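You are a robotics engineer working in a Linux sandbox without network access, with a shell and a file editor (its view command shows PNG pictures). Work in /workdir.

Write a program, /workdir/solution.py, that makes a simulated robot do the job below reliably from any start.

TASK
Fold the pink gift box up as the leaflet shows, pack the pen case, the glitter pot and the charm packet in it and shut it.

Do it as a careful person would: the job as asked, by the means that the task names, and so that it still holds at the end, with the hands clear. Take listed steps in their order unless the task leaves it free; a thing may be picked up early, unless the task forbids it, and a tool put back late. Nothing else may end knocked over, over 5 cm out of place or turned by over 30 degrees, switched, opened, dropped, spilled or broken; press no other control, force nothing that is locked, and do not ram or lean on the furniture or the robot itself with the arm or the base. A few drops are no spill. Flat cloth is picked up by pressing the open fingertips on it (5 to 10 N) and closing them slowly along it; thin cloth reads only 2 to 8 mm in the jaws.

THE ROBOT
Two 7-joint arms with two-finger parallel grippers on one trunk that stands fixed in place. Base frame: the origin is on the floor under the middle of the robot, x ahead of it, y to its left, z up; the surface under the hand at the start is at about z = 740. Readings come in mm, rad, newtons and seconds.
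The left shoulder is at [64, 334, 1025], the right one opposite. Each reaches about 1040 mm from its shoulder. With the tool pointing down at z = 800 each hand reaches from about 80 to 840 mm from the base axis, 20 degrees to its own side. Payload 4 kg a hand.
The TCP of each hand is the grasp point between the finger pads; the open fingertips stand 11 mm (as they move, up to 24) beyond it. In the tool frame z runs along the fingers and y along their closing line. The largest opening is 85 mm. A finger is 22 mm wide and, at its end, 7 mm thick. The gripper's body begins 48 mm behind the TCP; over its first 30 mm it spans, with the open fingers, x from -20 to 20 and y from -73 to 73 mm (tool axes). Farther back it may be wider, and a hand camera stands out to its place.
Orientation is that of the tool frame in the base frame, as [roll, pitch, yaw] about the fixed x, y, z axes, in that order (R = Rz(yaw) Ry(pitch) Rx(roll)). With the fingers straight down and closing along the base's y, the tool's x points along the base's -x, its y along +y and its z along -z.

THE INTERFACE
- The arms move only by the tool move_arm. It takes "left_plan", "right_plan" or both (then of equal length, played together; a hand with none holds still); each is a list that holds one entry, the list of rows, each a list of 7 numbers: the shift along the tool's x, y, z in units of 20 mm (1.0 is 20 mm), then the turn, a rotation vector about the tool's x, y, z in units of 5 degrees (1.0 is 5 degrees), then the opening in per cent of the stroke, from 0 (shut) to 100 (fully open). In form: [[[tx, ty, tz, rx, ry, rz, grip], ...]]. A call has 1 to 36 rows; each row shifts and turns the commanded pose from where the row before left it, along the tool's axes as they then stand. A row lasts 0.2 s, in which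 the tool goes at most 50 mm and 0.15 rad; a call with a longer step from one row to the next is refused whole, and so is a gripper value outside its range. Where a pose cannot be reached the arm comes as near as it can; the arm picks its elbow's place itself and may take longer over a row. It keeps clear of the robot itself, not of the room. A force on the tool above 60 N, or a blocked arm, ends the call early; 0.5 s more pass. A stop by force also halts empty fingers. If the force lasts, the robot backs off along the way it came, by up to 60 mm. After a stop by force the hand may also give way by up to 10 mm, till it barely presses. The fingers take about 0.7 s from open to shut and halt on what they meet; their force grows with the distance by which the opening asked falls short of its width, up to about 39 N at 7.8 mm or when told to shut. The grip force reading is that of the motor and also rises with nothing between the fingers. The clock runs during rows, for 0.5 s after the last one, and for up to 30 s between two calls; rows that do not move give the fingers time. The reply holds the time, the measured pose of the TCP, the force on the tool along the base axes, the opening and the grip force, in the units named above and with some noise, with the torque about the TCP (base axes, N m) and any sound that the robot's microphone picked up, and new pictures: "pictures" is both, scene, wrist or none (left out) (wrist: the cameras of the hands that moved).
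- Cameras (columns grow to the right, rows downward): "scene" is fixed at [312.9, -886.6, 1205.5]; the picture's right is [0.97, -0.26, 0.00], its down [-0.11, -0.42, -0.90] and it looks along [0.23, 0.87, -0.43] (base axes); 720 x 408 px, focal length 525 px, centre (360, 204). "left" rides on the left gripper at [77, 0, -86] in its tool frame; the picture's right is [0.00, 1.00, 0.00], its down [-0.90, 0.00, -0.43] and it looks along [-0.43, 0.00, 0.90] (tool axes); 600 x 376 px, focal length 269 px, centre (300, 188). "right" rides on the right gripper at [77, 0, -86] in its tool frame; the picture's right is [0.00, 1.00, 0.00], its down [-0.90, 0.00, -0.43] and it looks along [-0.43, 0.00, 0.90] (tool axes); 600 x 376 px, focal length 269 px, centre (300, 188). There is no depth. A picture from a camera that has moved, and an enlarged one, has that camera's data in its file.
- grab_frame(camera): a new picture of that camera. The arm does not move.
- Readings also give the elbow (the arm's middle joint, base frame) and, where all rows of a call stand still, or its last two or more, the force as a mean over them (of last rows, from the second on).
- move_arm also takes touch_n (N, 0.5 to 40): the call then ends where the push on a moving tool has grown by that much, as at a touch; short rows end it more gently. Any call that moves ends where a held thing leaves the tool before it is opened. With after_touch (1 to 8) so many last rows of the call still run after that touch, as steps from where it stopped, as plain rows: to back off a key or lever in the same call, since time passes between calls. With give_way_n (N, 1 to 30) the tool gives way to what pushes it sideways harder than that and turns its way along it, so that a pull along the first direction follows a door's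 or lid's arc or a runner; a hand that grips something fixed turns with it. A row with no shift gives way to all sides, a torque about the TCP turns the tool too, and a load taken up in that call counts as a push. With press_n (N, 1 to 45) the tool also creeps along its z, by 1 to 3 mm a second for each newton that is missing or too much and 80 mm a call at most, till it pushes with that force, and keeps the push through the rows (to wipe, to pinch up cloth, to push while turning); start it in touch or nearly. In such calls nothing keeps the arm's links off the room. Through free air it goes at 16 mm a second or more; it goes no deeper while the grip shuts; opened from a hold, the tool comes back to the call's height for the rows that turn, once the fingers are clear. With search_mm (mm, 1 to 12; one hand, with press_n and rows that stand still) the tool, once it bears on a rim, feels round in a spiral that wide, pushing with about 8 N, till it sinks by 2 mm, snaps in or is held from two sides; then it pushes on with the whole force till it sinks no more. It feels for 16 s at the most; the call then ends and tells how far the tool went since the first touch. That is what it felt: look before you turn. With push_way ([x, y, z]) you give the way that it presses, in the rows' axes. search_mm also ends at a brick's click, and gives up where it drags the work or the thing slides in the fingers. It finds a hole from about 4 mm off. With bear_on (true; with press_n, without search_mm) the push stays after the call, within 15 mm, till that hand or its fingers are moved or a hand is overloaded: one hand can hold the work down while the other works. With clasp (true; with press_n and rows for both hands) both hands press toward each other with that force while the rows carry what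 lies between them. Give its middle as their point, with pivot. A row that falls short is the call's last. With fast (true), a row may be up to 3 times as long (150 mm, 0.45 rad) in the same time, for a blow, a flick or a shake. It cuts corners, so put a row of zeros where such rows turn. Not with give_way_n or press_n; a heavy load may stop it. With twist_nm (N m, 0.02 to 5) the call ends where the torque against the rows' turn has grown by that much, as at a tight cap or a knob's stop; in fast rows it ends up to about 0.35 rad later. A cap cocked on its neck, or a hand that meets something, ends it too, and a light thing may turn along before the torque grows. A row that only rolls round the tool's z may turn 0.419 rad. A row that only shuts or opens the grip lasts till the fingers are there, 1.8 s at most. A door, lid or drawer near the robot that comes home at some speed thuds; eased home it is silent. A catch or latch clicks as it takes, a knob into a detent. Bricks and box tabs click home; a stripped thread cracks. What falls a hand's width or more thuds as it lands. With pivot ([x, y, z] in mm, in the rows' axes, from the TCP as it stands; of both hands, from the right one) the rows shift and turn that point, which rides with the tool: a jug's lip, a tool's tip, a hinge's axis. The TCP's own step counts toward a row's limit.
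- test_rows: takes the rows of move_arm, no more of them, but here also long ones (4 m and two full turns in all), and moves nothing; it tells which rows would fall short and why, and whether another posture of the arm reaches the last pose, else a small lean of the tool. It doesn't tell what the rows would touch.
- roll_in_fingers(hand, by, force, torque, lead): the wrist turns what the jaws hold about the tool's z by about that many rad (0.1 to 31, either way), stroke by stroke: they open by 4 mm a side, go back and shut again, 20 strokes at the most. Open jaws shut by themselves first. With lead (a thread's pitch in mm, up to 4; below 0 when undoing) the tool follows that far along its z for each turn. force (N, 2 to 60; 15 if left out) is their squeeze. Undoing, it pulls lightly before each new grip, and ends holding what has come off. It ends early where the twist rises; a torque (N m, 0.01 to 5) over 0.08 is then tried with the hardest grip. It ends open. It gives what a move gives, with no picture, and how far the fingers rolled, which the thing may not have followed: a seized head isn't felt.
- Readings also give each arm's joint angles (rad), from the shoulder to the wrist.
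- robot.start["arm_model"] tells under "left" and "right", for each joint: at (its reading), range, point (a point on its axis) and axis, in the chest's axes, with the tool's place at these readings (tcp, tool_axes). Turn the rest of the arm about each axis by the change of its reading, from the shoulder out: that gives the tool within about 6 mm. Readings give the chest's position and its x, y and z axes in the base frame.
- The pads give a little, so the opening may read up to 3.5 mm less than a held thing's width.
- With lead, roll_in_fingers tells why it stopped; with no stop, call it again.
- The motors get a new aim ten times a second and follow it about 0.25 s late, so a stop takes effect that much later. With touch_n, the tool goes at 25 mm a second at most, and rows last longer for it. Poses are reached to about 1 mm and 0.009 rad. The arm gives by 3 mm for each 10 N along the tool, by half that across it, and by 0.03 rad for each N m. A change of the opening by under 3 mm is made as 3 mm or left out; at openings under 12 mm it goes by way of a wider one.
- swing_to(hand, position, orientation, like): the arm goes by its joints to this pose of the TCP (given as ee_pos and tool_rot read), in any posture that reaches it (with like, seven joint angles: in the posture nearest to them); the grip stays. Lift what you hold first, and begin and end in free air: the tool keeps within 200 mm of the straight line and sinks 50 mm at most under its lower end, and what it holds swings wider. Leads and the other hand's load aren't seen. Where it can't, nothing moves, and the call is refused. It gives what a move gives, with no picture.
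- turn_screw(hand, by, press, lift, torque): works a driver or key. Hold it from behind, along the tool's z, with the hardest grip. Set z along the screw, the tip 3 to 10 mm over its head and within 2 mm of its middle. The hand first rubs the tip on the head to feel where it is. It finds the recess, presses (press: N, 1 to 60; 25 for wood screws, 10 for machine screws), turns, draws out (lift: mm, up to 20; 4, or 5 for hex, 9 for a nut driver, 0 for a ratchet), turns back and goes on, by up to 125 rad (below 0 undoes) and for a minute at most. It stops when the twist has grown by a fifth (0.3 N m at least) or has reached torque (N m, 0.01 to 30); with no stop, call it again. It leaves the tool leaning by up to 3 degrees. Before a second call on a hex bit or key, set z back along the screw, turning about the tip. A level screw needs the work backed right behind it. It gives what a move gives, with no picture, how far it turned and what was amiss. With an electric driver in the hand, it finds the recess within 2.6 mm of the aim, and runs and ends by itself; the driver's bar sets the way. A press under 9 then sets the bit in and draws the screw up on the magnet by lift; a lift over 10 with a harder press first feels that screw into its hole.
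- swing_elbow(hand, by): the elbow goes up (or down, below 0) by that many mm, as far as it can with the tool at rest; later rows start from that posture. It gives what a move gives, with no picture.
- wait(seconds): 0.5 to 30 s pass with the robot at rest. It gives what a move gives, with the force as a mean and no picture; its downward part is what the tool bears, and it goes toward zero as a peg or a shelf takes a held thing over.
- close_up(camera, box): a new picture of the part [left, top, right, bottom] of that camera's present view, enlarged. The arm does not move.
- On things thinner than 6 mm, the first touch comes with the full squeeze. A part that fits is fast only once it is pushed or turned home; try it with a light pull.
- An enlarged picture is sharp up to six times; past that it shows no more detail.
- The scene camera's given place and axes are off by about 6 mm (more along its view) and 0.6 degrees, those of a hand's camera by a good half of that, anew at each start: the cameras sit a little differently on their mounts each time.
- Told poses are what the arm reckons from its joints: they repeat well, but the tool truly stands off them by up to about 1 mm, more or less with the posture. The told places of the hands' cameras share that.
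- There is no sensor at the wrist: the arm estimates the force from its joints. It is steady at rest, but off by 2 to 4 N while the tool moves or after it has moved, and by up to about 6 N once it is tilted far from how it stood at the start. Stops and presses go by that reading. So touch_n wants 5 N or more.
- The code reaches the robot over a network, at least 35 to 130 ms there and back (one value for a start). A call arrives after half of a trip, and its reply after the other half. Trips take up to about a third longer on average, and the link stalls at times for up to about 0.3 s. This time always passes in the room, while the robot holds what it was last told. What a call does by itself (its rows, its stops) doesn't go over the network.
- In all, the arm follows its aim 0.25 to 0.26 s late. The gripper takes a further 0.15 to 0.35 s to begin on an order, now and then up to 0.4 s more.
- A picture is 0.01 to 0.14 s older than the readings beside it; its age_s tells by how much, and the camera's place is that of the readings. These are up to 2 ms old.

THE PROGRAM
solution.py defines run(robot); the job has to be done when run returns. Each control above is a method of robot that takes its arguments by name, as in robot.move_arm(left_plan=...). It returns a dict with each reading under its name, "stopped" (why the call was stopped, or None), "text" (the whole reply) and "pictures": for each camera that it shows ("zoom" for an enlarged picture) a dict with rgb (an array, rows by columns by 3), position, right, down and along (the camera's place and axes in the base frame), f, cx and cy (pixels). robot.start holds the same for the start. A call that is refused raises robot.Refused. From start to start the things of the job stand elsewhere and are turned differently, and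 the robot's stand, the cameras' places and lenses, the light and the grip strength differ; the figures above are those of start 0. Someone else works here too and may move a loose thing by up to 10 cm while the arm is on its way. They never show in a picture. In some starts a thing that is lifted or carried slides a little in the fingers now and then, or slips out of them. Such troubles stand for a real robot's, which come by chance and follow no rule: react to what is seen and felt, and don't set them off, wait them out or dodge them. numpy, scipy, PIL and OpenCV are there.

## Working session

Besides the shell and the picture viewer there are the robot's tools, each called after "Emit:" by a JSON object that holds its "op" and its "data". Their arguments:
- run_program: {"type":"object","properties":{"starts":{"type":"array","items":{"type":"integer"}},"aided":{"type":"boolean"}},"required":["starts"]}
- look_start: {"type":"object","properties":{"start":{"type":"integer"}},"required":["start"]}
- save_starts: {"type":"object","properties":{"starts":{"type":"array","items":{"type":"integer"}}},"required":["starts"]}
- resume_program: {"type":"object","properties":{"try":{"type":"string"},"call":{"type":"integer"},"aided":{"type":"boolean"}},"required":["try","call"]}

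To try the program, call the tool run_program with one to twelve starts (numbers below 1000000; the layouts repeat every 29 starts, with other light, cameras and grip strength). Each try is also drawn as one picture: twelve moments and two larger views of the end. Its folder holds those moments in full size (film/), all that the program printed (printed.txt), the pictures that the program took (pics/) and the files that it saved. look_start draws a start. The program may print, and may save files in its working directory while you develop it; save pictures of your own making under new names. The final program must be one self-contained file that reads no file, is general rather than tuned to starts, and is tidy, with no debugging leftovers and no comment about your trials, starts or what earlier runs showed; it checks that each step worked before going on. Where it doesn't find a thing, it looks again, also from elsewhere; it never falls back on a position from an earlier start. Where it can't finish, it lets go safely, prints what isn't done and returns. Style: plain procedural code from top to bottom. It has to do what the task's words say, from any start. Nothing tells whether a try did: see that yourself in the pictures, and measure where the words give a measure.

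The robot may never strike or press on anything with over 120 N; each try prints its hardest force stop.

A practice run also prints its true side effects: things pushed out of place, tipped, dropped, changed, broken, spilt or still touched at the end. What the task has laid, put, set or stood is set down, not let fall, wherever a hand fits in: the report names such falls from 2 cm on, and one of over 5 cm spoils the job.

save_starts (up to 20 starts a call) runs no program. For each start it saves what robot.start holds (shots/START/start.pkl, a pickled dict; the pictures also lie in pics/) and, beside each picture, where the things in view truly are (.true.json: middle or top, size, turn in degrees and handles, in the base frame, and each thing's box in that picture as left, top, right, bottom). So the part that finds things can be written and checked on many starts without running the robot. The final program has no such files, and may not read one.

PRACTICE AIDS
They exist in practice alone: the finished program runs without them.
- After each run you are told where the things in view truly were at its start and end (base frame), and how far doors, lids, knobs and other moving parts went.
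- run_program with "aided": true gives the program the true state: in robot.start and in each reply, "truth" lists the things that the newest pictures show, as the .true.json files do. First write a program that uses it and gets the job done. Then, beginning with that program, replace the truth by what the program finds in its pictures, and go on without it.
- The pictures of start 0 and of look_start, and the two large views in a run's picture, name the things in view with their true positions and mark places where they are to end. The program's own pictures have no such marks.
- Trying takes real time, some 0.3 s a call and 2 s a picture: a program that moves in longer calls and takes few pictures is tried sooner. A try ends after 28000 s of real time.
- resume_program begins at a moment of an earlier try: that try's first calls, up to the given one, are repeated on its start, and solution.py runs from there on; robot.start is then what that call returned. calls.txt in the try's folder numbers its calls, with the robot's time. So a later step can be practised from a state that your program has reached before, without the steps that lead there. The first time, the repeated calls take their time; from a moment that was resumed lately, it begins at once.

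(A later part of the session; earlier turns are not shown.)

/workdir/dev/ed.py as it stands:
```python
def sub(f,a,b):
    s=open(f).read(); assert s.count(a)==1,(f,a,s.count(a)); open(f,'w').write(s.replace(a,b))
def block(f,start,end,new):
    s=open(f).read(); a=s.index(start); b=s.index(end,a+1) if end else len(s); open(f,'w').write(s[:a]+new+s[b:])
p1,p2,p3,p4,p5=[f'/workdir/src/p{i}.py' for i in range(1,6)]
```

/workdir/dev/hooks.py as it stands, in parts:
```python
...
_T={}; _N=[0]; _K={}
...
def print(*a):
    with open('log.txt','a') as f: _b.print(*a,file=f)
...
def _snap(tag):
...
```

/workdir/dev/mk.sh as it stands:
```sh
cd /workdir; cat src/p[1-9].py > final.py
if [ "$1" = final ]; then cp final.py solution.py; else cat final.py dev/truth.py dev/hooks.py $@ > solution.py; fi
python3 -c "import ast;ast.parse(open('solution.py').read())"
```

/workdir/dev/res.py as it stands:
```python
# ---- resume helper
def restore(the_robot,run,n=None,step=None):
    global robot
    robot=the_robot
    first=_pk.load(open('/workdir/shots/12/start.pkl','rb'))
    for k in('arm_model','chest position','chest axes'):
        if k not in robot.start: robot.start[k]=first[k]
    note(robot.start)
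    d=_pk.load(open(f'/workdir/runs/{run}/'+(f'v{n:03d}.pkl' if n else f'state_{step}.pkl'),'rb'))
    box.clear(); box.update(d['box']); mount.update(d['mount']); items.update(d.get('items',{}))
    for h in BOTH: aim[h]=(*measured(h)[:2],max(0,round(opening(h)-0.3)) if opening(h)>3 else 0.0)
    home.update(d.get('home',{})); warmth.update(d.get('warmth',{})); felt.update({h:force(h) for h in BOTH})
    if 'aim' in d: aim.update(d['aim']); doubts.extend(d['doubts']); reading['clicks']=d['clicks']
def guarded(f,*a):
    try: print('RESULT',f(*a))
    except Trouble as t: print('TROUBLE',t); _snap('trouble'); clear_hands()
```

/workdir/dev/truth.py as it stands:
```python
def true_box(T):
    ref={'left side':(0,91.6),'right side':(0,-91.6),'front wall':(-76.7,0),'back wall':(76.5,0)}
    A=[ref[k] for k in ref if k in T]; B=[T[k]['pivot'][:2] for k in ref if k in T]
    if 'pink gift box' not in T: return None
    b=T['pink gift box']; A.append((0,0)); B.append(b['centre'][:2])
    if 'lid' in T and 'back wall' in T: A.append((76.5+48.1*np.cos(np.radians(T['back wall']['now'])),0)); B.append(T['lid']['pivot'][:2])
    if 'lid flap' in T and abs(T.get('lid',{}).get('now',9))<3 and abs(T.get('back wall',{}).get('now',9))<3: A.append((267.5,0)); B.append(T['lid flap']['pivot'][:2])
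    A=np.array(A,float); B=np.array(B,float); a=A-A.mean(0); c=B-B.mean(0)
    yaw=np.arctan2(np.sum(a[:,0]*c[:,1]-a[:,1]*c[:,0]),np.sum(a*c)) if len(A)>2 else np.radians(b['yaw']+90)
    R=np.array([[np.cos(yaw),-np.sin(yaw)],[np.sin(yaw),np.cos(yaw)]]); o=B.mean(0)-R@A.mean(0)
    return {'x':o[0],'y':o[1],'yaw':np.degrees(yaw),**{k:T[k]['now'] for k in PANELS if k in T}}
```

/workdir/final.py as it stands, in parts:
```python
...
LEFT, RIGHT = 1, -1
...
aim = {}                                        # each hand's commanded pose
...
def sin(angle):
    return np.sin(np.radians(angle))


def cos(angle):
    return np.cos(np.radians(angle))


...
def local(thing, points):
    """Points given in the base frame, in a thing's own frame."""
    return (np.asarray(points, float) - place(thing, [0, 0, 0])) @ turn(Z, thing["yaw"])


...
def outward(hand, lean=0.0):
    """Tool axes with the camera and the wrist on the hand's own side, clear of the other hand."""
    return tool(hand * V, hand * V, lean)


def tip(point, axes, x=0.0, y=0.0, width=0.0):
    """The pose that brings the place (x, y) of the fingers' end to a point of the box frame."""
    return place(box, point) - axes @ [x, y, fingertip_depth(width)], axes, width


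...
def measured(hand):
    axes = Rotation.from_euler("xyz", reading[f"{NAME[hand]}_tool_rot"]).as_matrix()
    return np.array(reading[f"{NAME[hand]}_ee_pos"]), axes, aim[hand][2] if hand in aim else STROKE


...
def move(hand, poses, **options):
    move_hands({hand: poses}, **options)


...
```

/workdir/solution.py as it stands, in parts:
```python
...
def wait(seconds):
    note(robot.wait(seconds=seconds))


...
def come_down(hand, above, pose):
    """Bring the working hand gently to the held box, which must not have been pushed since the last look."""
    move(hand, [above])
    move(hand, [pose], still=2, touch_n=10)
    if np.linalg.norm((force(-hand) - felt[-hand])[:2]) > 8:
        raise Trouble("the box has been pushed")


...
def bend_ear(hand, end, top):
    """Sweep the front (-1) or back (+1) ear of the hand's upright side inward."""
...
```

Emit:
{"op": "resume_program", "data": {"try": "070_start98", "call": 122, "aided": true}}

```text
start 98: the program ran to its end; ended at 311 s after 28 calls; force stops 0; side effects: order box is still touched; order box left front ear is still touched; picture: runs/071_start98/film.png
truly, at the start (base frame, mm): pink gift box middle [394.0, -50.0, 741.0], turned -101.0 degrees; pen case middle [343.0, 191.0, 749.0], turned -143.0 degrees; pink gift box inside top [396.0, -51.0, 743.0], turned -101.0 degrees; glitter pot middle [369.0, -388.0, 750.0], turned -101.0 degrees; charm packet middle [449.0, -416.0, 749.0], turned -107.0 degrees; pink gift box left back ear middle [514.0, 44.0, 741.0], turned to 0.0 degrees (shut 90.0, open 0.0); pink gift box left lid wing middle [610.0, 15.0, 741.0], turned to 0.0 degrees (shut 90.0, open 0.0); pink gift box left side middle [416.0, 63.0, 741.0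], turned to 0.0 degrees (shut 90.0, open 0.0); pink gift box back wall middle [493.0, -69.0, 741.0], turned to -0.0 degrees (shut 90.0, open 0.0); pink gift box lid middle [587.0, -87.0, 741.0], turned to 0.0 degrees (shut 90.0, open 0.0); pink gift box left front ear middle [315.0, 82.0, 741.0], turned to -0.0 degrees (shut 90.0, open 0.0); pink gift box lid flap middle [676.0, -105.0, 741.0], turned to 0.0 degrees (shut 90.0, open 0.0); pink gift box front wall middle [295.0, -31.0, 741.0], turned to -0.0 degrees (shut 90.0, open 0.0); purple t-shirt middle [723.0, 339.0, 773.0], its own corners (two of the hem, then the upper outer ends) [[708.0, 295.0, 741.0], [704.0, 350.0, 741.0], [704.0, 438.0, 741.0], [775.0, 294.0, 741.0]], the middle of its top edge [725.0, 369.0, 797.0], 19% lying open; pink gift box right back ear middle [471.0, -183.0, 741.0], turned to 0.0 degrees (shut 90.0, open 0.0); pink gift box right lid wing middle [570.0, -191.0, 741.0], turned to 0.0 degrees (shut 90.0, open 0.0)
truly, at the end (base frame, mm): pink gift box middle [408.0, -83.0, 741.0], turned -90.0 degrees; pen case middle [343.0, 191.0, 749.0], turned -143.0 degrees; pink gift box inside top [410.0, -83.0, 743.0], turned -90.0 degrees; glitter pot middle [369.0, -388.0, 750.0], turned -101.0 degrees; charm packet middle [449.0, -416.0, 749.0], turned -107.0 degrees; pink gift box left front ear middle [364.0, 3.0, 766.0], turned to 166.7 degrees (shut 90.0, open 0.0); pink gift box left side middle [408.0, 10.0, 766.0], turned to 87.5 degrees (shut 90.0, open 0.0); pink gift box right side middle [408.0, -175.0, 766.0], turned to 88.4 degrees (shut 90.0, open 0.0); pink gift box right front ear middle [337.0, -145.0, 766.0], turned to 95.3 degrees (shut 90.0, open 0.0); pink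 gift box right back ear middle [479.0, -148.0, 766.0], turned to 93.1 degrees (shut 90.0, open 0.0); pink gift box front wall middle [307.0, -82.0, 742.0], turned to 0.0 degrees (shut 90.0, open 0.0); pink gift box back wall middle [509.0, -83.0, 742.0], turned to 0.2 degrees (shut 90.0, open 0.0); pink gift box wall top middle [280.0, -82.0, 742.0], turned to 1.3 degrees (shut 90.0, open 0.0); pink gift box inner wall middle [253.0, -82.0, 742.0], turned to 0.1 degrees (shut 90.0, open 0.0); pink gift box left back ear middle [501.0, 29.0, 765.0], turned to -44.6 degrees (shut 90.0, open 0.0); pink gift box lid middle [604.0, -83.0, 742.0], turned to -0.3 degrees (shut 90.0, open 0.0)
truly, parts that move: pink gift box left back ear turns from 90 (shut) to 0 (open) degrees: 0 at the start, -78.3 to 0.2 on the way, -44.6 at the end; pink gift box left lid wing turns from 90 (shut) to 0 (open) degrees: 0 at the start, 0 to 0 on the way, 0 at the end; pink gift box left side turns from 90 (shut) to 0 (open) degrees: 0 at the start, -0.1 to 160.7 on the way, 87.5 at the end; pink gift box back wall turns from 90 (shut) to 0 (open) degrees: -0 at the start, -0.1 to 0.4 on the way, 0.2 at the end; pink gift box lid turns from 90 (shut) to 0 (open) degrees: 0 at the start, -0.3 to 0.1 on the way, -0.3 at the end; pink gift box left front ear turns from 90 (shut) to 0 (open) degrees: -0 at the start, -78.3 to 166.9 on the way, 166.7 at the end; pink gift box lid flap turns from 90 (shut) to 0 (open) degrees: 0 at the start, 0 to 0 on the way, 0 at the end; pink gift box front wall turns from 90 (shut) to 0 (open) degrees: -0 at the start, -0.8 to -0 on the way, 0 at the end
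```

```bash
cd /workdir && cat runs/071_start98/log.txt | cut -c1-200
```

```text
   s1 47 t=298 1.0 -3.0 2 {'LFE': 39.0, 'RS': 88.4, 'RBE': 93.1, 'RFE': 95.3, 'LS': 93.4, 'LBE': -44.6} F [-14.  19.  11.] [ 0. -3. 35.] w
   s2 60 t=299 4.0 -7.0 2 {} F [-20.  20.  12.] [ 4. -9. 34.] w
       {'left side': 93.3, 'left front ear': 40.6} [-13.3  12.   -0.1]
   s3 67 t=300 5.0 -7.0 2 {'LFE': 44.1} F [-23.  19.  13.] [ 4. -9. 34.] w
       {'left side': 93.4, 'left front ear': 44.1} [-16.1  12.4   0.1]
   s4 73 t=301 6.0 -8.0 2 {'LFE': 46.7} F [-24.  18.  12.] [ 5. -9. 34.] w
       {'left side': 93.4, 'left front ear': 46.7} [-18.5  12.8   0.1]
   s5 80 t=302 8.0 -9.0 2 {'LFE': 50.1} F [-26.  19.  12.] [  7. -11.  32.] w
       {'left side': 93.2, 'left front ear': 50.1} [-18.8  12.6   0.3]
   s6 87 t=303 10.0 -10.0 1 {'LFE': 55.4} F [-27.  19.  11.] [ 10. -11.  30.] w
       {'left side': 92.4, 'left front ear': 55.4} [-19.4  12.5   0.1]
   s7 93 t=304 10.0 -9.0 1 {'LFE': 108.4} F [-2. -1.  1.] [ 9. -9. 31.] w
       {'left side': 91.7, 'left front ear': 108.4} [-0.  -0.9 -0.1]
   s8 100 t=305 10.0 -8.0 1 {'LFE': 118.0} F [-2. -1.  1.] [ 9. -9. 32.] w
       {'left side': 91.4, 'left front ear': 118.0} [-0.3 -0.4  0.2]
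   s9 107 t=306 10.0 -8.0 1 {'LFE': 127.6, 'LS': 91.0} F [-2. -1.  1.] [ 8. -9. 31.] w
       {'left side': 91.0, 'left front ear': 127.6} [-0.2 -0.7 -0.1]
   s10 113 t=307 9.0 -8.0 1 {'LFE': 135.6} F [-2. -1.  2.] [ 8. -8. 31.] w
       {'left side': 90.0, 'left front ear': 135.6} [ 0.2 -0.6  0.2]
   s11 120 t=308 9.0 -8.0 1 {'LFE': 142.4, 'LS': 88.6} F [-2. -1.  0.] [ 8. -8. 32.] w
       {'left side': 88.6, 'left front ear': 142.4} [ 0.6 -0.6  0.3]
   s12 127 t=309 9.0 -8.0 1 {'LFE': 149.7} F [-1. -1.  1.] [ 8. -8. 32.] w
       {'left side': 88.4, 'left front ear': 149.7} [-0.4 -0.6  0.6]
   s13 133 t=310 9.0 -8.0 1 {'LFE': 159.2} F [-1. -2.  1.] [ 8. -8. 32.] w
       {'left side': 88.2, 'left front ear': 159.2} [ 0.1 -0.5 -0.1]
   s14 140 t=311 9.0 -8.0 1 {'LFE': 166.8} F [-1. -1.  1.] [ 8. -8. 32.] w
       {'left side': 87.5, 'left front ear': 166.8} [ 0.4 -0.6  0. ]
```

```bash
cd /workdir && cat > dev/x5.py <<'E'
def run(r):
    restore(r,'070_start98',n=17); hand=LEFT; end=-1
    def swept(angle, radius=40, up=14):
        return tip([end * (73.2 + radius * cos(angle)), hand * (91.6 - radius * sin(angle)), up], outward(hand))
    aim[hand]=swept(-75,48)
    try:
        for a in np.linspace(-60,140,16):
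            move(hand,[swept(a,np.interp(a,[60,110],[44,40]),np.interp(a,[-20,90,140],[7,23,14]))],step=15)
            if a>-25:
                _snap(f'{a:.0f}')
                print('      ',{k:_T[k]['now'] for k in('left side','left front ear') if k in _T},(local(box,measured(hand)[0])-local(box,aim[hand][0])).round(1))
    except Trouble as t: print(t); _snap('t')
E
bash dev/mk.sh dev/res.py dev/x5.py
```

```text
(no output)
```

Emit:
{"op": "resume_program", "data": {"try": "070_start98", "call": 122, "aided": true}}

```text
start 98: the program ran to its end; ended at 311 s after 29 calls; force stops 0; side effects: order box is still touched; order box left front ear is still touched; picture: runs/072_start98/film.png
truly, at the start (base frame, mm): pink gift box middle [394.0, -50.0, 741.0], turned -101.0 degrees; pen case middle [343.0, 191.0, 749.0], turned -143.0 degrees; pink gift box inside top [396.0, -51.0, 743.0], turned -101.0 degrees; glitter pot middle [369.0, -388.0, 750.0], turned -101.0 degrees; charm packet middle [449.0, -416.0, 749.0], turned -107.0 degrees; pink gift box left back ear middle [514.0, 44.0, 741.0], turned to 0.0 degrees (shut 90.0, open 0.0); pink gift box left lid wing middle [610.0, 15.0, 741.0], turned to 0.0 degrees (shut 90.0, open 0.0); pink gift box left side middle [416.0, 63.0, 741.0], turned to 0.0 degrees (shut 90.0, open 0.0); pink gift box back wall middle [493.0, -69.0, 741.0], turned to -0.0 degrees (shut 90.0, open 0.0); pink gift box lid middle [587.0, -87.0, 741.0], turned to 0.0 degrees (shut 90.0, open 0.0); pink gift box left front ear middle [315.0, 82.0, 741.0], turned to -0.0 degrees (shut 90.0, open 0.0); pink gift box lid flap middle [676.0, -105.0, 741.0], turned to 0.0 degrees (shut 90.0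, open 0.0); pink gift box front wall middle [295.0, -31.0, 741.0], turned to -0.0 degrees (shut 90.0, open 0.0); purple t-shirt middle [723.0, 339.0, 773.0], its own corners (two of the hem, then the upper outer ends) [[708.0, 295.0, 741.0], [704.0, 350.0, 741.0], [704.0, 438.0, 741.0], [775.0, 294.0, 741.0]], the middle of its top edge [725.0, 369.0, 797.0], 19% lying open; pink gift box right back ear middle [471.0, -183.0, 741.0], turned to 0.0 degrees (shut 90.0, open 0.0); pink gift box right lid wing middle [570.0, -191.0, 741.0], turned to 0.0 degrees (shut 90.0, open 0.0)
truly, at the end (base frame, mm): pink gift box middle [398.0, -75.0, 741.0], turned -90.0 degrees; pen case middle [343.0, 191.0, 749.0], turned -143.0 degrees; glitter pot middle [369.0, -388.0, 750.0], turned -101.0 degrees; charm packet middle [449.0, -416.0, 749.0], turned -107.0 degrees; pink gift box left front ear middle [353.0, 7.0, 766.0], turned to 160.2 degrees (shut 90.0, open 0.0); pink gift box left side middle [399.0, 17.0, 766.0], turned to 89.3 degrees (shut 90.0, open 0.0); pink gift box right side middle [398.0, -167.0, 766.0], turned to 88.4 degrees (shut 90.0, open 0.0); pink gift box right back ear middle [469.0, -141.0, 766.0], turned to 93.1 degrees (shut 90.0, open 0.0); pink gift box right front ear middle [327.0, -138.0, 766.0], turned to 95.3 degrees (shut 90.0, open 0.0); pink gift box front wall middle [297.0, -74.0, 741.0], turned to -0.0 degrees (shut 90.0, open 0.0); pink gift box back wall middle [499.0, -76.0, 741.0], turned to 0.1 degrees (shut 90.0, open 0.0); pink gift box wall top middle [270.0, -74.0, 742.0], turned to 0.3 degrees (shut 90.0, open 0.0); pink gift box inner wall middle [243.0, -74.0, 742.0], turned to 0.1 degrees (shut 90.0, open 0.0);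 pink gift box left back ear middle [491.0, 35.0, 765.0], turned to -44.6 degrees (shut 90.0, open 0.0); pink gift box lid middle [594.0, -76.0, 742.0], turned to -0.1 degrees (shut 90.0, open 0.0); pink gift box right lid wing middle [597.0, -182.0, 742.0], turned to 0.0 degrees (shut 90.0, open 0.0)
truly, parts that move: pink gift box left back ear turns from 90 (shut) to 0 (open) degrees: 0 at the start, -44.6 to 0 on the way, -44.6 at the end; pink gift box left lid wing turns from 90 (shut) to 0 (open) degrees: 0 at the start, 0 to 0 on the way, 0 at the end; pink gift box left side turns from 90 (shut) to 0 (open) degrees: 0 at the start, 0 to 95.8 on the way, 89.3 at the end; pink gift box back wall turns from 90 (shut) to 0 (open) degrees: -0 at the start, -0 to 0.1 on the way, 0.1 at the end; pink gift box lid turns from 90 (shut) to 0 (open) degrees: 0 at the start, -0.1 to 0 on the way, -0.1 at the end; pink gift box left front ear turns from 90 (shut) to 0 (open) degrees: -0 at the start, -44.6 to 160.2 on the way, 160.2 at the end; pink gift box lid flap turns from 90 (shut) to 0 (open) degrees: 0 at the start, 0 to 0 on the way, 0 at the end; pink gift box front wall turns from 90 (shut) to 0 (open) degrees: -0 at the start, -0 to -0 on the way, -0 at the end
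```

```bash
cd /workdir && cat runs/072_start98/log.txt | cut -c1-200
```

```text
   s1 -20 t=299 -1.0 0.0 1 {'LFE': -4.3, 'RS': 88.4, 'RBE': 93.1, 'RFE': 95.3, 'LS': 95.7, 'LBE': -44.6} F [-1. -0.  1.] [-3.  2. 35.] w
       {'left side': 95.7, 'left front ear': -4.3} [-0.3 -0.4 -0.1]
   s2 -7 t=300 -1.0 0.0 1 {'LFE': 10.3} F [ 0. -1.  2.] [-3.  1. 35.] w
       {'left side': 95.7, 'left front ear': 10.3} [-0.9 -0.8 -0.1]
   s3 7 t=301 -1.0 0.0 1 {'LFE': 24.9} F [1. 1. 1.] [-3.  1. 35.] w
       {'left side': 94.4, 'left front ear': 24.9} [-0.2 -0.7 -0.2]
   s4 20 t=302 -1.0 0.0 1 {'LFE': 37.8, 'LS': 93.1} F [-1.  3.  1.] [-2.  1. 35.] w
       {'left side': 93.1, 'left front ear': 37.8} [-0.7  0.3 -0.1]
   s5 33 t=303 -1.0 0.0 1 {'LFE': 54.3} F [-1.  0.  1.] [-3.  2. 36.] w
       {'left side': 92.4, 'left front ear': 54.3} [-0.6 -0.5  0.6]
   s6 47 t=304 -1.0 0.0 1 {'LFE': 67.7} F [-1.  0.  1.] [-3.  1. 36.] w
       {'left side': 92.1, 'left front ear': 67.7} [-0.3  0.3 -0.4]
   s7 60 t=305 -1.0 0.0 1 {'LFE': 81.1} F [-1. -1.  0.] [-2.  1. 36.] w
       {'left side': 91.9, 'left front ear': 81.1} [-0.4 -0.2 -0. ]
   s8 73 t=306 -1.0 0.0 1 {'LFE': 94.5} F [-2. -1.  2.] [-3.  1. 36.] w
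       {'left side': 91.6, 'left front ear': 94.5} [-0.5 -0.5 -0.4]
   s9 87 t=307 -1.0 0.0 1 {'LFE': 110.4, 'LS': 90.8} F [-1. -1.  0.] [-2.  2. 35.] w
       {'left side': 90.8, 'left front ear': 110.4} [ 0.2 -0.5  0.1]
   s10 100 t=308 -1.0 0.0 1 {'LFE': 125.1} F [-1. -1.  2.] [-3.  1. 36.] w
       {'left side': 90.8, 'left front ear': 125.1} [ 0.3 -0.2 -0.3]
   s11 113 t=308 -1.0 0.0 1 {'LFE': 136.9} F [-2. -1.  2.] [-3.  1. 36.] w
       {'left side': 90.0, 'left front ear': 136.9} [ 0.  -0.2  0. ]
   s12 127 t=310 -1.0 0.0 1 {'LFE': 147.3} F [-0. -1.  2.] [-3.  1. 36.] w
       {'left side': 89.3, 'left front ear': 147.3} [ 0.  -0.3 -0.5]
   s13 140 t=310 -1.0 0.0 1 {'LFE': 160.2} F [-2. -2. -1.] [-3.  1. 36.] w
       {'left side': 89.3, 'left front ear': 160.2} [-0.1 -0.3 -0.2]
```

```bash
cd /workdir && python3 - <<'E'
exec(open('/workdir/dev/ed.py').read())
block(p4,'def bend_ear','def fold_side','''def bend_ear(hand, end, top):
    """Sweep the front (-1) or back (+1) ear of the hand's upright side inward.

    The fingers rise on the way, which keeps the ear's corner from digging into the card below."""
    def swept(angle, radius=40, up=14):
        return tip([end * (73.2 + radius * cos(angle)), hand * (91.6 - radius * sin(angle)), up], outward(hand))

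    come_down(hand, swept(-75, 48, 74), swept(-75, 48))
    move(hand, [swept(angle, np.interp(angle, [60, 110], [44, 40]), np.interp(angle, [-20, 80, top], [8, 23, 14]))
                for angle in np.linspace(-60, top, 16)], step=15, touch_n=20)
    wait(7)
    move(hand, [swept(angle) for angle in np.linspace(top - 15, 45, 6)] + [swept(45, up=74)], step=20)


''')
E
rm -rf src_073; cp -r src src_073; bash dev/mk.sh final; cp solution.py final_073.py; python3 -m pyflakes solution.py 2>&1 | head; awk 'length>120' solution.py
```

```text
python3.13: No module named pyflakes
```

Emit:
{"op": "run_program", "data": {"starts": [15,16,17,18,19,20,21,22,23,24,25,26]}}

```text
start 15: the program ran to its end; ended at 1102 s after 452 calls; force stops 0; side effects: none; picture: runs/073_start15/film.png
truly, at the start (base frame, mm): pink gift box middle [469.0, -69.0, 741.0], turned -107.0 degrees; pen case middle [533.0, 244.0, 749.0], turned 103.0 degrees; pink gift box inside top [471.0, -69.0, 743.0], turned -107.0 degrees; glitter pot middle [418.0, -341.0, 750.0], turned -112.0 degrees; charm packet middle [501.0, -368.0, 749.0], turned -88.0 degrees; pink gift box left side middle [503.0, 42.0, 741.0], turned to 0.0 degrees (shut 90.0, open 0.0); pink gift box left back ear middle [599.0, 12.0, 741.0], turned to 0.0 degrees (shut 90.0, open 0.0); pink gift box left front ear middle [405.0, 72.0, 741.0], turned to -0.0 degrees (shut 90.0, open 0.0); pink gift box right back ear middle [530.0, -209.0, 741.0], turned to 0.0 degrees (shut 90.0, open 0.0); pink gift box right side middle [435.0, -179.0, 741.0], turned to 0.0 degrees (shut 90.0, open 0.0); pink gift box back wall middle [565.0, -99.0, 741.0], turned to -0.0 degrees (shut 90.0, open 0.0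); pink gift box left lid wing middle [690.0, -27.0, 741.0], turned to 0.0 degrees (shut 90.0, open 0.0); pink gift box front wall middle [373.0, -39.0, 741.0], turned to -0.0 degrees (shut 90.0, open 0.0); pink gift box right lid wing middle [628.0, -228.0, 741.0], turned to 0.0 degrees (shut 90.0, open 0.0); pink gift box right front ear middle [337.0, -149.0, 741.0], turned to -0.0 degrees (shut 90.0, open 0.0); pink gift box wall top middle [346.0, -31.0, 741.0], turned to -0.0 degrees (shut 90.0, open 0.0)
truly, at the end (base frame, mm): pink gift box left lid wing middle [420.0, 18.0, 769.0], turned to 90.0 degrees (shut 90.0, open 0.0); pink gift box right side middle [414.0, -160.0, 766.0], turned to 91.5 degrees (shut 90.0, open 0.0); pink gift box left side middle [416.0, 22.0, 766.0], turned to 91.5 degrees (shut 90.0, open 0.0); pink gift box lid middle [422.0, -69.0, 787.0], turned to 94.3 degrees (shut 90.0, open 0.0); pink gift box wall top middle [341.0, -68.0, 789.0], turned to 91.8 degrees (shut 90.0, open 0.0); pink gift box lid flap middle [350.0, -68.0, 765.0], turned to 85.3 degrees (shut 90.0, open 0.0); pink gift box inner wall middle [345.0, -68.0, 766.0], turned to 87.3 degrees (shut 90.0, open 0.0); pink gift box back wall middle [493.0, -70.0, 766.0], turned to 87.6 degrees (shut 90.0, open 0.0); pink gift box front wall middle [338.0, -68.0, 766.0], turned to 89.4 degrees (shut 90.0, open 0.0)
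truly, parts that move: pink gift box left side turns from 90 (shut) to 0 (open) degrees: 0 at the start, -0.1 to 160.7 on the way, 91.5 at the end; pink gift box left back ear turns from 90 (shut) to 0 (open) degrees: 0 at the start, -78.3 to 158 on the way, 90.6 at the end; pink gift box left front ear turns from 90 (shut) to 0 (open) degrees: -0 at the start, -78.4 to 159.9 on the way, 89.6 at the end; pink gift box right back ear turns from 90 (shut) to 0 (open) degrees: 0 at the start, -78.3 to 158.2 on the way, 90.8 at the end; pink gift box right side turns from 90 (shut) to 0 (open) degrees: 0 at the start, -0.1 to 160.7 on the way, 91.5 at the end; pink gift box back wall turns from 90 (shut) to 0 (open) degrees: -0 at the start, -0.4 to 90.6 on the way, 87.6 at the end; pink gift box left lid wing turns from 90 (shut) to 0 (open) degrees: 0 at the start, 0 to 157.9 on the way, 90 at the end; pink gift box front wall turns from 90 (shut) to 0 (open) degrees: -0 at the start, -0 to 91.2 on the way, 89.4 at the end

start 16: the program ran to its end; ended at 1118 s after 443 calls; force stops 0; side effects: none; picture: runs/073_start16/film.png
truly, at the start (base frame, mm): pink gift box middle [414.0, -31.0, 741.0], turned -104.0 degrees; pen case middle [430.0, 254.0, 749.0], turned -167.0 degrees; pink gift box inside top [416.0, -32.0, 743.0], turned -104.0 degrees; glitter pot middle [370.0, -299.0, 750.0], turned -100.0 degrees; charm packet middle [497.0, -300.0, 749.0], turned -101.0 degrees; pink gift box left back ear middle [540.0, 56.0, 741.0], turned to 0.0 degrees (shut 90.0, open 0.0); pink gift box left side middle [443.0, 81.0, 741.0], turned to 0.0 degrees (shut 90.0, open 0.0); pink gift box left lid wing middle [634.0, 21.0, 741.0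], turned to 0.0 degrees (shut 90.0, open 0.0); pink gift box left front ear middle [344.0, 106.0, 741.0], turned to -0.0 degrees (shut 90.0, open 0.0); pink gift box back wall middle [512.0, -56.0, 741.0], turned to -0.0 degrees (shut 90.0, open 0.0); pink gift box right lid wing middle [581.0, -183.0, 741.0], turned to 0.0 degrees (shut 90.0, open 0.0); pink gift box right back ear middle [483.0, -168.0, 741.0], turned to 0.0 degrees (shut 90.0, open 0.0); pink gift box lid middle [605.0, -80.0, 741.0], turned to 0.0 degrees (shut 90.0, open 0.0); pink gift box front wall middle [317.0, -6.0, 741.0], turned to -0.0 degrees (shut 90.0, open 0.0); pink gift box right side middle [386.0, -143.0, 741.0], turned to 0.0 degrees (shut 90.0, open 0.0); pink gift box wall top middle [290.0, 0.0, 741.0], turned to -0.0 degrees (shut 90.0, open 0.0)
truly, at the end (base frame, mm): pink gift box left lid wing middle [393.0, 58.0, 769.0], turned to 89.6 degrees (shut 90.0, open 0.0); pink gift box right lid wing middle [392.0, -115.0, 769.0], turned to 93.8 degrees (shut 90.0, open 0.0); pink gift box left side middle [388.0, 62.0, 766.0], turned to 91.4 degrees (shut 90.0, open 0.0); pink gift box right side middle [387.0, -120.0, 766.0], turned to 91.3 degrees (shut 90.0, open 0.0); pink gift box lid middle [395.0, -29.0, 787.0], turned to 94.1 degrees (shut 90.0, open 0.0); pink gift box wall top middle [314.0, -28.0, 789.0], turned to 92.4 degrees (shut 90.0, open 0.0); pink gift box lid flap middle [322.0, -28.0, 766.0], turned to 85.6 degrees (shut 90.0, open 0.0); pink gift box inner wall middle [318.0, -28.0, 766.0], turned to 86.7 degrees (shut 90.0, open 0.0); pink gift box back wall middle [465.0, -29.0, 766.0], turned to 87.6 degrees (shut 90.0, open 0.0); pink gift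 box front wall middle [311.0, -28.0, 766.0], turned to 89.4 degrees (shut 90.0, open 0.0)
truly, parts that move: pink gift box left back ear turns from 90 (shut) to 0 (open) degrees: 0 at the start, -78.7 to 159 on the way, 90.7 at the end; pink gift box left side turns from 90 (shut) to 0 (open) degrees: 0 at the start, -0.2 to 160.9 on the way, 91.4 at the end; pink gift box left lid wing turns from 90 (shut) to 0 (open) degrees: 0 at the start, 0 to 158 on the way, 89.6 at the end; pink gift box left front ear turns from 90 (shut) to 0 (open) degrees: -0 at the start, -78.7 to 160.8 on the way, 89.6 at the end; pink gift box back wall turns from 90 (shut) to 0 (open) degrees: -0 at the start, -0.4 to 90.6 on the way, 87.6 at the end; pink gift box right lid wing turns from 90 (shut) to 0 (open) degrees: 0 at the start, 0 to 157.4 on the way, 93.8 at the end; pink gift box right back ear turns from 90 (shut) to 0 (open) degrees: 0 at the start, -78.9 to 157.3 on the way, 90.9 at the end; pink gift box lid turns from 90 (shut) to 0 (open) degrees: 0 at the start, -6.1 to 94.1 on the way, 94.1 at the end

start 17: the program ran to its end; ended at 1114 s after 449 calls; force stops 0; side effects: none; picture: runs/073_start17/film.png
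truly, at the start (base frame, mm): pink gift box middle [397.0, -79.0, 741.0], turned -109.0 degrees; pen case middle [447.0, 262.0, 749.0], turned 100.0 degrees; pink gift box inside top [398.0, -79.0, 743.0], turned -109.0 degrees; glitter pot middle [347.0, -279.0, 750.0], turned -77.0 degrees; charm packet middle [458.0, -289.0, 749.0], turned -95.0 degrees; pink gift box left side middle [434.0, 31.0, 741.0], turned to 0.0 degrees (shut 90.0, open 0.0); pink gift box left back ear middle [529.0, -2.0, 741.0], turned to 0.0 degrees (shut 90.0, open 0.0); pink gift box left front ear middle [337.0, 64.0, 741.0], turned to -0.0 degrees (shut 90.0, open 0.0); pink gift box right back ear middle [455.0, -220.0, 741.0], turned to 0.0 degrees (shut 90.0, open 0.0); pink gift box right lid wing middle [552.0, -243.0, 741.0], turned to 0.0 degrees (shut 90.0, open 0.0); pink gift box right side middle [360.0, -188.0, 741.0], turned to 0.0 degrees (shut 90.0, open 0.0); pink gift box back wall middle [492.0, -111.0, 741.0], turned to -0.0 degrees (shut 90.0, open 0.0); pink gift box front wall middle [301.0, -46.0, 741.0], turned to -0.0 degrees (shut 90.0, open 0.0); pink gift box left lid wing middle [619.0, -43.0, 741.0], turned to 0.0 degrees (shut 90.0, open 0.0); pink gift box wall top middle [275.0, -37.0, 741.0], turned to -0.0 degrees (shut 90.0, open 0.0); pink gift box inner wall middle [250.0, -29.0, 741.0], turned to 0.0 degrees (shut 90.0, open 0.0)
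truly, at the end (base frame, mm): pink gift box right lid wing middle [371.0, -148.0, 769.0], turned to 93.2 degrees (shut 90.0, open 0.0); pink gift box left lid wing middle [374.0, 25.0, 769.0], turned to 90.4 degrees (shut 90.0, open 0.0); pink gift box right side middle [366.0, -153.0, 766.0], turned to 91.4 degrees (shut 90.0, open 0.0); pink gift box left side middle [370.0, 29.0, 766.0], turned to 91.0 degrees (shut 90.0, open 0.0); pink gift box lid middle [375.0, -62.0, 787.0], turned to 94.2 degrees (shut 90.0, open 0.0); pink gift box wall top middle [295.0, -60.0, 789.0], turned to 91.8 degrees (shut 90.0, open 0.0); pink gift box inner wall middle [298.0, -61.0, 766.0], turned to 87.3 degrees (shut 90.0, open 0.0); pink gift box back wall middle [446.0, -63.0, 766.0], turned to 87.6 degrees (shut 90.0, open 0.0); pink gift box front wall middle [291.0, -60.0, 766.0], turned to 89.4 degrees (shut 90.0, open 0.0)
truly, parts that move: pink gift box left side turns from 90 (shut) to 0 (open) degrees: 0 at the start, 0 to 160.9 on the way, 91 at the end; pink gift box left back ear turns from 90 (shut) to 0 (open) degrees: 0 at the start, -78.7 to 158.6 on the way, 90.6 at the end; pink gift box left front ear turns from 90 (shut) to 0 (open) degrees: -0 at the start, -78.8 to 158.2 on the way, 89.6 at the end; pink gift box right back ear turns from 90 (shut) to 0 (open) degrees: 0 at the start, -78.9 to 159.6 on the way, 90.9 at the end; pink gift box right lid wing turns from 90 (shut) to 0 (open) degrees: 0 at the start, 0 to 156.4 on the way, 93.2 at the end; pink gift box right side turns from 90 (shut) to 0 (open) degrees: 0 at the start, 0 to 161 on the way, 91.4 at the end; pink gift box back wall turns from 90 (shut) to 0 (open) degrees: -0 at the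 start, -0.6 to 90.6 on the way, 87.6 at the end; pink gift box front wall turns from 90 (shut) to 0 (open) degrees: -0 at the start, -0 to 91.1 on the way, 89.4 at the end

start 18: the program ran to its end; ended at 1081 s after 438 calls; force stops 0; side effects: none; picture: runs/073_start18/film.png
truly, at the start (base frame, mm): pink gift box middle [526.0, -134.0, 741.0], turned -114.0 degrees; pen case middle [568.0, 195.0, 749.0], turned 144.0 degrees; pink gift box inside top [528.0, -135.0, 743.0], turned -114.0 degrees; glitter pot middle [443.0, -398.0, 750.0], turned -84.0 degrees; charm packet middle [530.0, -402.0, 749.0], turned -67.0 degrees; pink gift box left front ear middle [480.0, 13.0, 741.0], turned to -0.0 degrees (shut 90.0, open 0.0); pink gift box left side middle [573.0, -29.0, 741.0], turned to 0.0 degrees (shut 90.0, open 0.0); pink gift box left back ear middle [665.0, -70.0, 741.0], turned to 0.0 degrees (shut 90.0, open 0.0); pink gift box front wall middle [434.0, -93.0, 741.0], turned to -0.0 degrees (shut 90.0, open 0.0); pink gift box wall top middle [409.0, -82.0, 741.0], turned to -0.0 degrees (shut 90.0, open 0.0); pink gift box inner wall middle [385.0, -71.0, 741.0], turned to 0.0 degrees (shut 90.0, open 0.0); pink gift box right back ear middle [571.0, -281.0, 741.0], turned to 0.0 degrees (shut 90.0, open 0.0); pink gift box right side middle [479.0, -240.0, 741.0], turned to 0.0 degrees (shut 90.0, open 0.0); pink gift box back wall middle [618.0, -175.0, 741.0], turned to -0.0 degrees (shut 90.0, open 0.0); pink gift box right lid wing middle [666.0, -312.0, 741.0], turned to 0.0 degrees (shut 90.0, open 0.0); pink gift box left lid wing middle [751.0, -119.0, 741.0], turned to 0.0 degrees (shut 90.0, open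 0.0)
truly, at the end (base frame, mm): pink gift box right lid wing middle [419.0, -220.0, 769.0], turned to 93.9 degrees (shut 90.0, open 0.0); pink gift box left lid wing middle [422.0, -48.0, 769.0], turned to 89.9 degrees (shut 90.0, open 0.0); pink gift box right side middle [414.0, -225.0, 766.0], turned to 91.4 degrees (shut 90.0, open 0.0); pink gift box left side middle [418.0, -44.0, 766.0], turned to 91.4 degrees (shut 90.0, open 0.0); pink gift box lid middle [423.0, -135.0, 787.0], turned to 94.4 degrees (shut 90.0, open 0.0); pink gift box wall top middle [342.0, -133.0, 789.0], turned to 91.6 degrees (shut 90.0, open 0.0); pink gift box lid flap middle [351.0, -133.0, 765.0], turned to 85.3 degrees (shut 90.0, open 0.0); pink gift box inner wall middle [346.0, -133.0, 766.0], turned to 87.5 degrees (shut 90.0, open 0.0); pink gift box back wall middle [493.0, -136.0, 766.0], turned to 87.6 degrees (shut 90.0, open 0.0); pink gift box front wall middle [339.0, -133.0, 766.0], turned to 89.4 degrees (shut 90.0, open 0.0)
truly, parts that move: pink gift box left front ear turns from 90 (shut) to 0 (open) degrees: -0 at the start, -76.8 to 161.3 on the way, 89.6 at the end; pink gift box left side turns from 90 (shut) to 0 (open) degrees: 0 at the start, -0.2 to 160.2 on the way, 91.4 at the end; pink gift box left back ear turns from 90 (shut) to 0 (open) degrees: 0 at the start, -76.7 to 160.2 on the way, 90.6 at the end; pink gift box front wall turns from 90 (shut) to 0 (open) degrees: -0 at the start, -0 to 90.7 on the way, 89.4 at the end; pink gift box wall top turns from 90 (shut) to 0 (open) degrees: -0 at the start, -0 to 98 on the way, 91.6 at the end; pink gift box inner wall turns from 90 (shut) to 0 (open) degrees: 0 at the start, -0.3 to 110.3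 on the way, 87.5 at the end; pink gift box right back ear turns from 90 (shut) to 0 (open) degrees: 0 at the start, -78.6 to 157.9 on the way, 90.7 at the end; pink gift box right side turns from 90 (shut) to 0 (open) degrees: 0 at the start, -0.1 to 160.8 on the way, 91.4 at the end

start 19: the program ran to its end; ended at 1079 s after 438 calls; force stops 0; side effects: none; picture: runs/073_start19/film.png
truly, at the start (base frame, mm): pink gift box middle [469.0, -145.0, 741.0], turned -114.0 degrees; pen case middle [521.0, 177.0, 749.0], turned 137.0 degrees; pink gift box inside top [470.0, -145.0, 743.0], turned -114.0 degrees; glitter pot middle [407.0, -415.0, 750.0], turned -55.0 degrees; charm packet middle [494.0, -379.0, 749.0], turned -89.0 degrees; pink gift box left front ear middle [421.0, 2.0, 741.0], turned to -0.0 degrees (shut 90.0, open 0.0); pink gift box inner wall middle [327.0, -82.0, 741.0], turned to 0.0 degrees (shut 90.0, open 0.0); pink gift box wall top middle [351.0, -93.0, 741.0], turned to -0.0 degrees (shut 90.0, open 0.0); pink gift box front wall middle [377.0, -104.0, 741.0], turned to -0.0 degrees (shut 90.0, open 0.0); pink gift box left side middle [515.0, -39.0, 741.0], turned to 0.0 degrees (shut 90.0, open 0.0); pink gift box right front ear middle [329.0, -209.0, 741.0], turned to -0.0 degrees (shut 90.0, open 0.0); pink gift box left back ear middle [607.0, -79.0, 741.0], turned to 0.0 degrees (shut 90.0, open 0.0); pink gift box right back ear middle [514.0, -291.0, 741.0], turned to 0.0 degrees (shut 90.0, open 0.0); pink gift box right side middle [422.0, -251.0, 741.0], turned to 0.0 degrees (shut 90.0, open 0.0); pink gift box back wall middle [561.0, -185.0, 741.0], turned to -0.0 degrees (shut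 90.0, open 0.0); pink gift box right lid wing middle [609.0, -321.0, 741.0], turned to 0.0 degrees (shut 90.0, open 0.0)
truly, at the end (base frame, mm): pink gift box left lid wing middle [420.0, -57.0, 769.0], turned to 90.2 degrees (shut 90.0, open 0.0); pink gift box right lid wing middle [419.0, -231.0, 769.0], turned to 92.5 degrees (shut 90.0, open 0.0); pink gift box right side middle [414.0, -235.0, 766.0], turned to 91.2 degrees (shut 90.0, open 0.0); pink gift box left side middle [416.0, -53.0, 766.0], turned to 90.9 degrees (shut 90.0, open 0.0); pink gift box lid middle [422.0, -144.0, 787.0], turned to 94.4 degrees (shut 90.0, open 0.0); pink gift box wall top middle [341.0, -144.0, 789.0], turned to 91.9 degrees (shut 90.0, open 0.0); pink gift box lid flap middle [350.0, -144.0, 765.0], turned to 85.3 degrees (shut 90.0, open 0.0); pink gift box inner wall middle [345.0, -144.0, 766.0], turned to 87.2 degrees (shut 90.0, open 0.0); pink gift box front wall middle [338.0, -144.0, 766.0], turned to 89.4 degrees (shut 90.0, open 0.0); pink gift box back wall middle [493.0, -145.0, 766.0], turned to 87.6 degrees (shut 90.0, open 0.0)
truly, parts that move: pink gift box left front ear turns from 90 (shut) to 0 (open) degrees: -0 at the start, -77.3 to 157.9 on the way, 89.6 at the end; pink gift box inner wall turns from 90 (shut) to 0 (open) degrees: 0 at the start, -0.1 to 109.7 on the way, 87.2 at the end; pink gift box wall top turns from 90 (shut) to 0 (open) degrees: -0 at the start, -0 to 97.9 on the way, 91.9 at the end; pink gift box front wall turns from 90 (shut) to 0 (open) degrees: -0 at the start, -0 to 90.8 on the way, 89.4 at the end; pink gift box left side turns from 90 (shut) to 0 (open) degrees: 0 at the start, -0.2 to 160.4 on the way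, 90.9 at the end; pink gift box right front ear turns from 90 (shut) to 0 (open) degrees: -0 at the start, -78.8 to 159.3 on the way, 89.6 at the end; pink gift box left back ear turns from 90 (shut) to 0 (open) degrees: 0 at the start, -77.2 to 159.8 on the way, 90.5 at the end; pink gift box right back ear turns from 90 (shut) to 0 (open) degrees: 0 at the start, -78.7 to 160.4 on the way, 90.8 at the end

start 20: the program ran to its end; ended at 1091 s after 440 calls; force stops 0; side effects: none; picture: runs/073_start20/film.png
truly, at the start (base frame, mm): pink gift box middle [508.0, -54.0, 741.0], turned -106.0 degrees; pen case middle [503.0, 293.0, 749.0], turned 81.0 degrees; pink gift box inside top [510.0, -55.0, 743.0], turned -106.0 degrees; glitter pot middle [439.0, -243.0, 750.0], turned -109.0 degrees; charm packet middle [563.0, -260.0, 749.0], turned -97.0 degrees; pink gift box left front ear middle [442.0, 85.0, 741.0], turned to -0.0 degrees (shut 90.0, open 0.0); pink gift box left side middle [540.0, 57.0, 741.0], turned to 0.0 degrees (shut 90.0, open 0.0); pink gift box front wall middle [411.0, -26.0, 741.0], turned to -0.0 degrees (shut 90.0, open 0.0); pink gift box wall top middle [385.0, -18.0, 741.0], turned to -0.0 degrees (shut 90.0, open 0.0); pink gift box right side middle [475.0, -165.0, 741.0], turned to 0.0 degrees (shut 90.0, open 0.0); pink gift box inner wall middle [359.0, -11.0, 741.0], turned to 0.0 degrees (shut 90.0, open 0.0); pink gift box right back ear middle [572.0, -193.0, 741.0], turned to 0.0 degrees (shut 90.0, open 0.0); pink gift box right front ear middle [377.0, -137.0, 741.0], turned to -0.0 degrees (shut 90.0, open 0.0); pink gift box left back ear middle [636.0, 28.0, 741.0], turned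 to 0.0 degrees (shut 90.0, open 0.0); pink gift box right lid wing middle [670.0, -211.0, 741.0], turned to 0.0 degrees (shut 90.0, open 0.0); pink gift box back wall middle [605.0, -83.0, 741.0], turned to -0.0 degrees (shut 90.0, open 0.0)
truly, at the end (base frame, mm): pink gift box left lid wing middle [422.0, 63.0, 770.0], turned to 90.4 degrees (shut 90.0, open 0.0); pink gift box right lid wing middle [418.0, -110.0, 770.0], turned to 91.6 degrees (shut 90.0, open 0.0); pink gift box left side middle [418.0, 67.0, 766.0], turned to 91.0 degrees (shut 90.0, open 0.0); pink gift box right side middle [413.0, -115.0, 766.0], turned to 91.4 degrees (shut 90.0, open 0.0); pink gift box lid middle [422.0, -24.0, 788.0], turned to 93.4 degrees (shut 90.0, open 0.0); pink gift box wall top middle [342.0, -22.0, 789.0], turned to 92.1 degrees (shut 90.0, open 0.0); pink gift box lid flap middle [350.0, -22.0, 768.0], turned to 86.2 degrees (shut 90.0, open 0.0); pink gift box inner wall middle [346.0, -22.0, 766.0], turned to 87.0 degrees (shut 90.0, open 0.0); pink gift box front wall middle [339.0, -22.0, 766.0], turned to 89.4 degrees (shut 90.0, open 0.0); pink gift box back wall middle [493.0, -25.0, 766.0], turned to 87.4 degrees (shut 90.0, open 0.0)
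truly, parts that move: pink gift box left front ear turns from 90 (shut) to 0 (open) degrees: -0 at the start, -78.2 to 159.6 on the way, 89.6 at the end; pink gift box left side turns from 90 (shut) to 0 (open) degrees: 0 at the start, -0.1 to 160.7 on the way, 91 at the end; pink gift box front wall turns from 90 (shut) to 0 (open) degrees: -0 at the start, -0 to 91.3 on the way, 89.4 at the end; pink gift box wall top turns from 90 (shut) to 0 (open) degrees: -0 at the start, -0 to 96.4 on the way, 92.1 at the end; pink gift box right side turns from 90 (shut) to 0 (open) degrees: 0 at the start, -0.1 to 160.4 on the way, 91.4 at the end; pink gift box inner wall turns from 90 (shut) to 0 (open) degrees: 0 at the start, 0 to 109.1 on the way, 87 at the end; pink gift box right back ear turns from 90 (shut) to 0 (open) degrees: 0 at the start, -77.3 to 157.8 on the way, 89.5 at the end; pink gift box right front ear turns from 90 (shut) to 0 (open) degrees: -0 at the start, -77.4 to 161.8 on the way, 89.6 at the end

start 21: the program ran to its end; ended at 1114 s after 446 calls; force stops 0; side effects: none; picture: runs/073_start21/film.png
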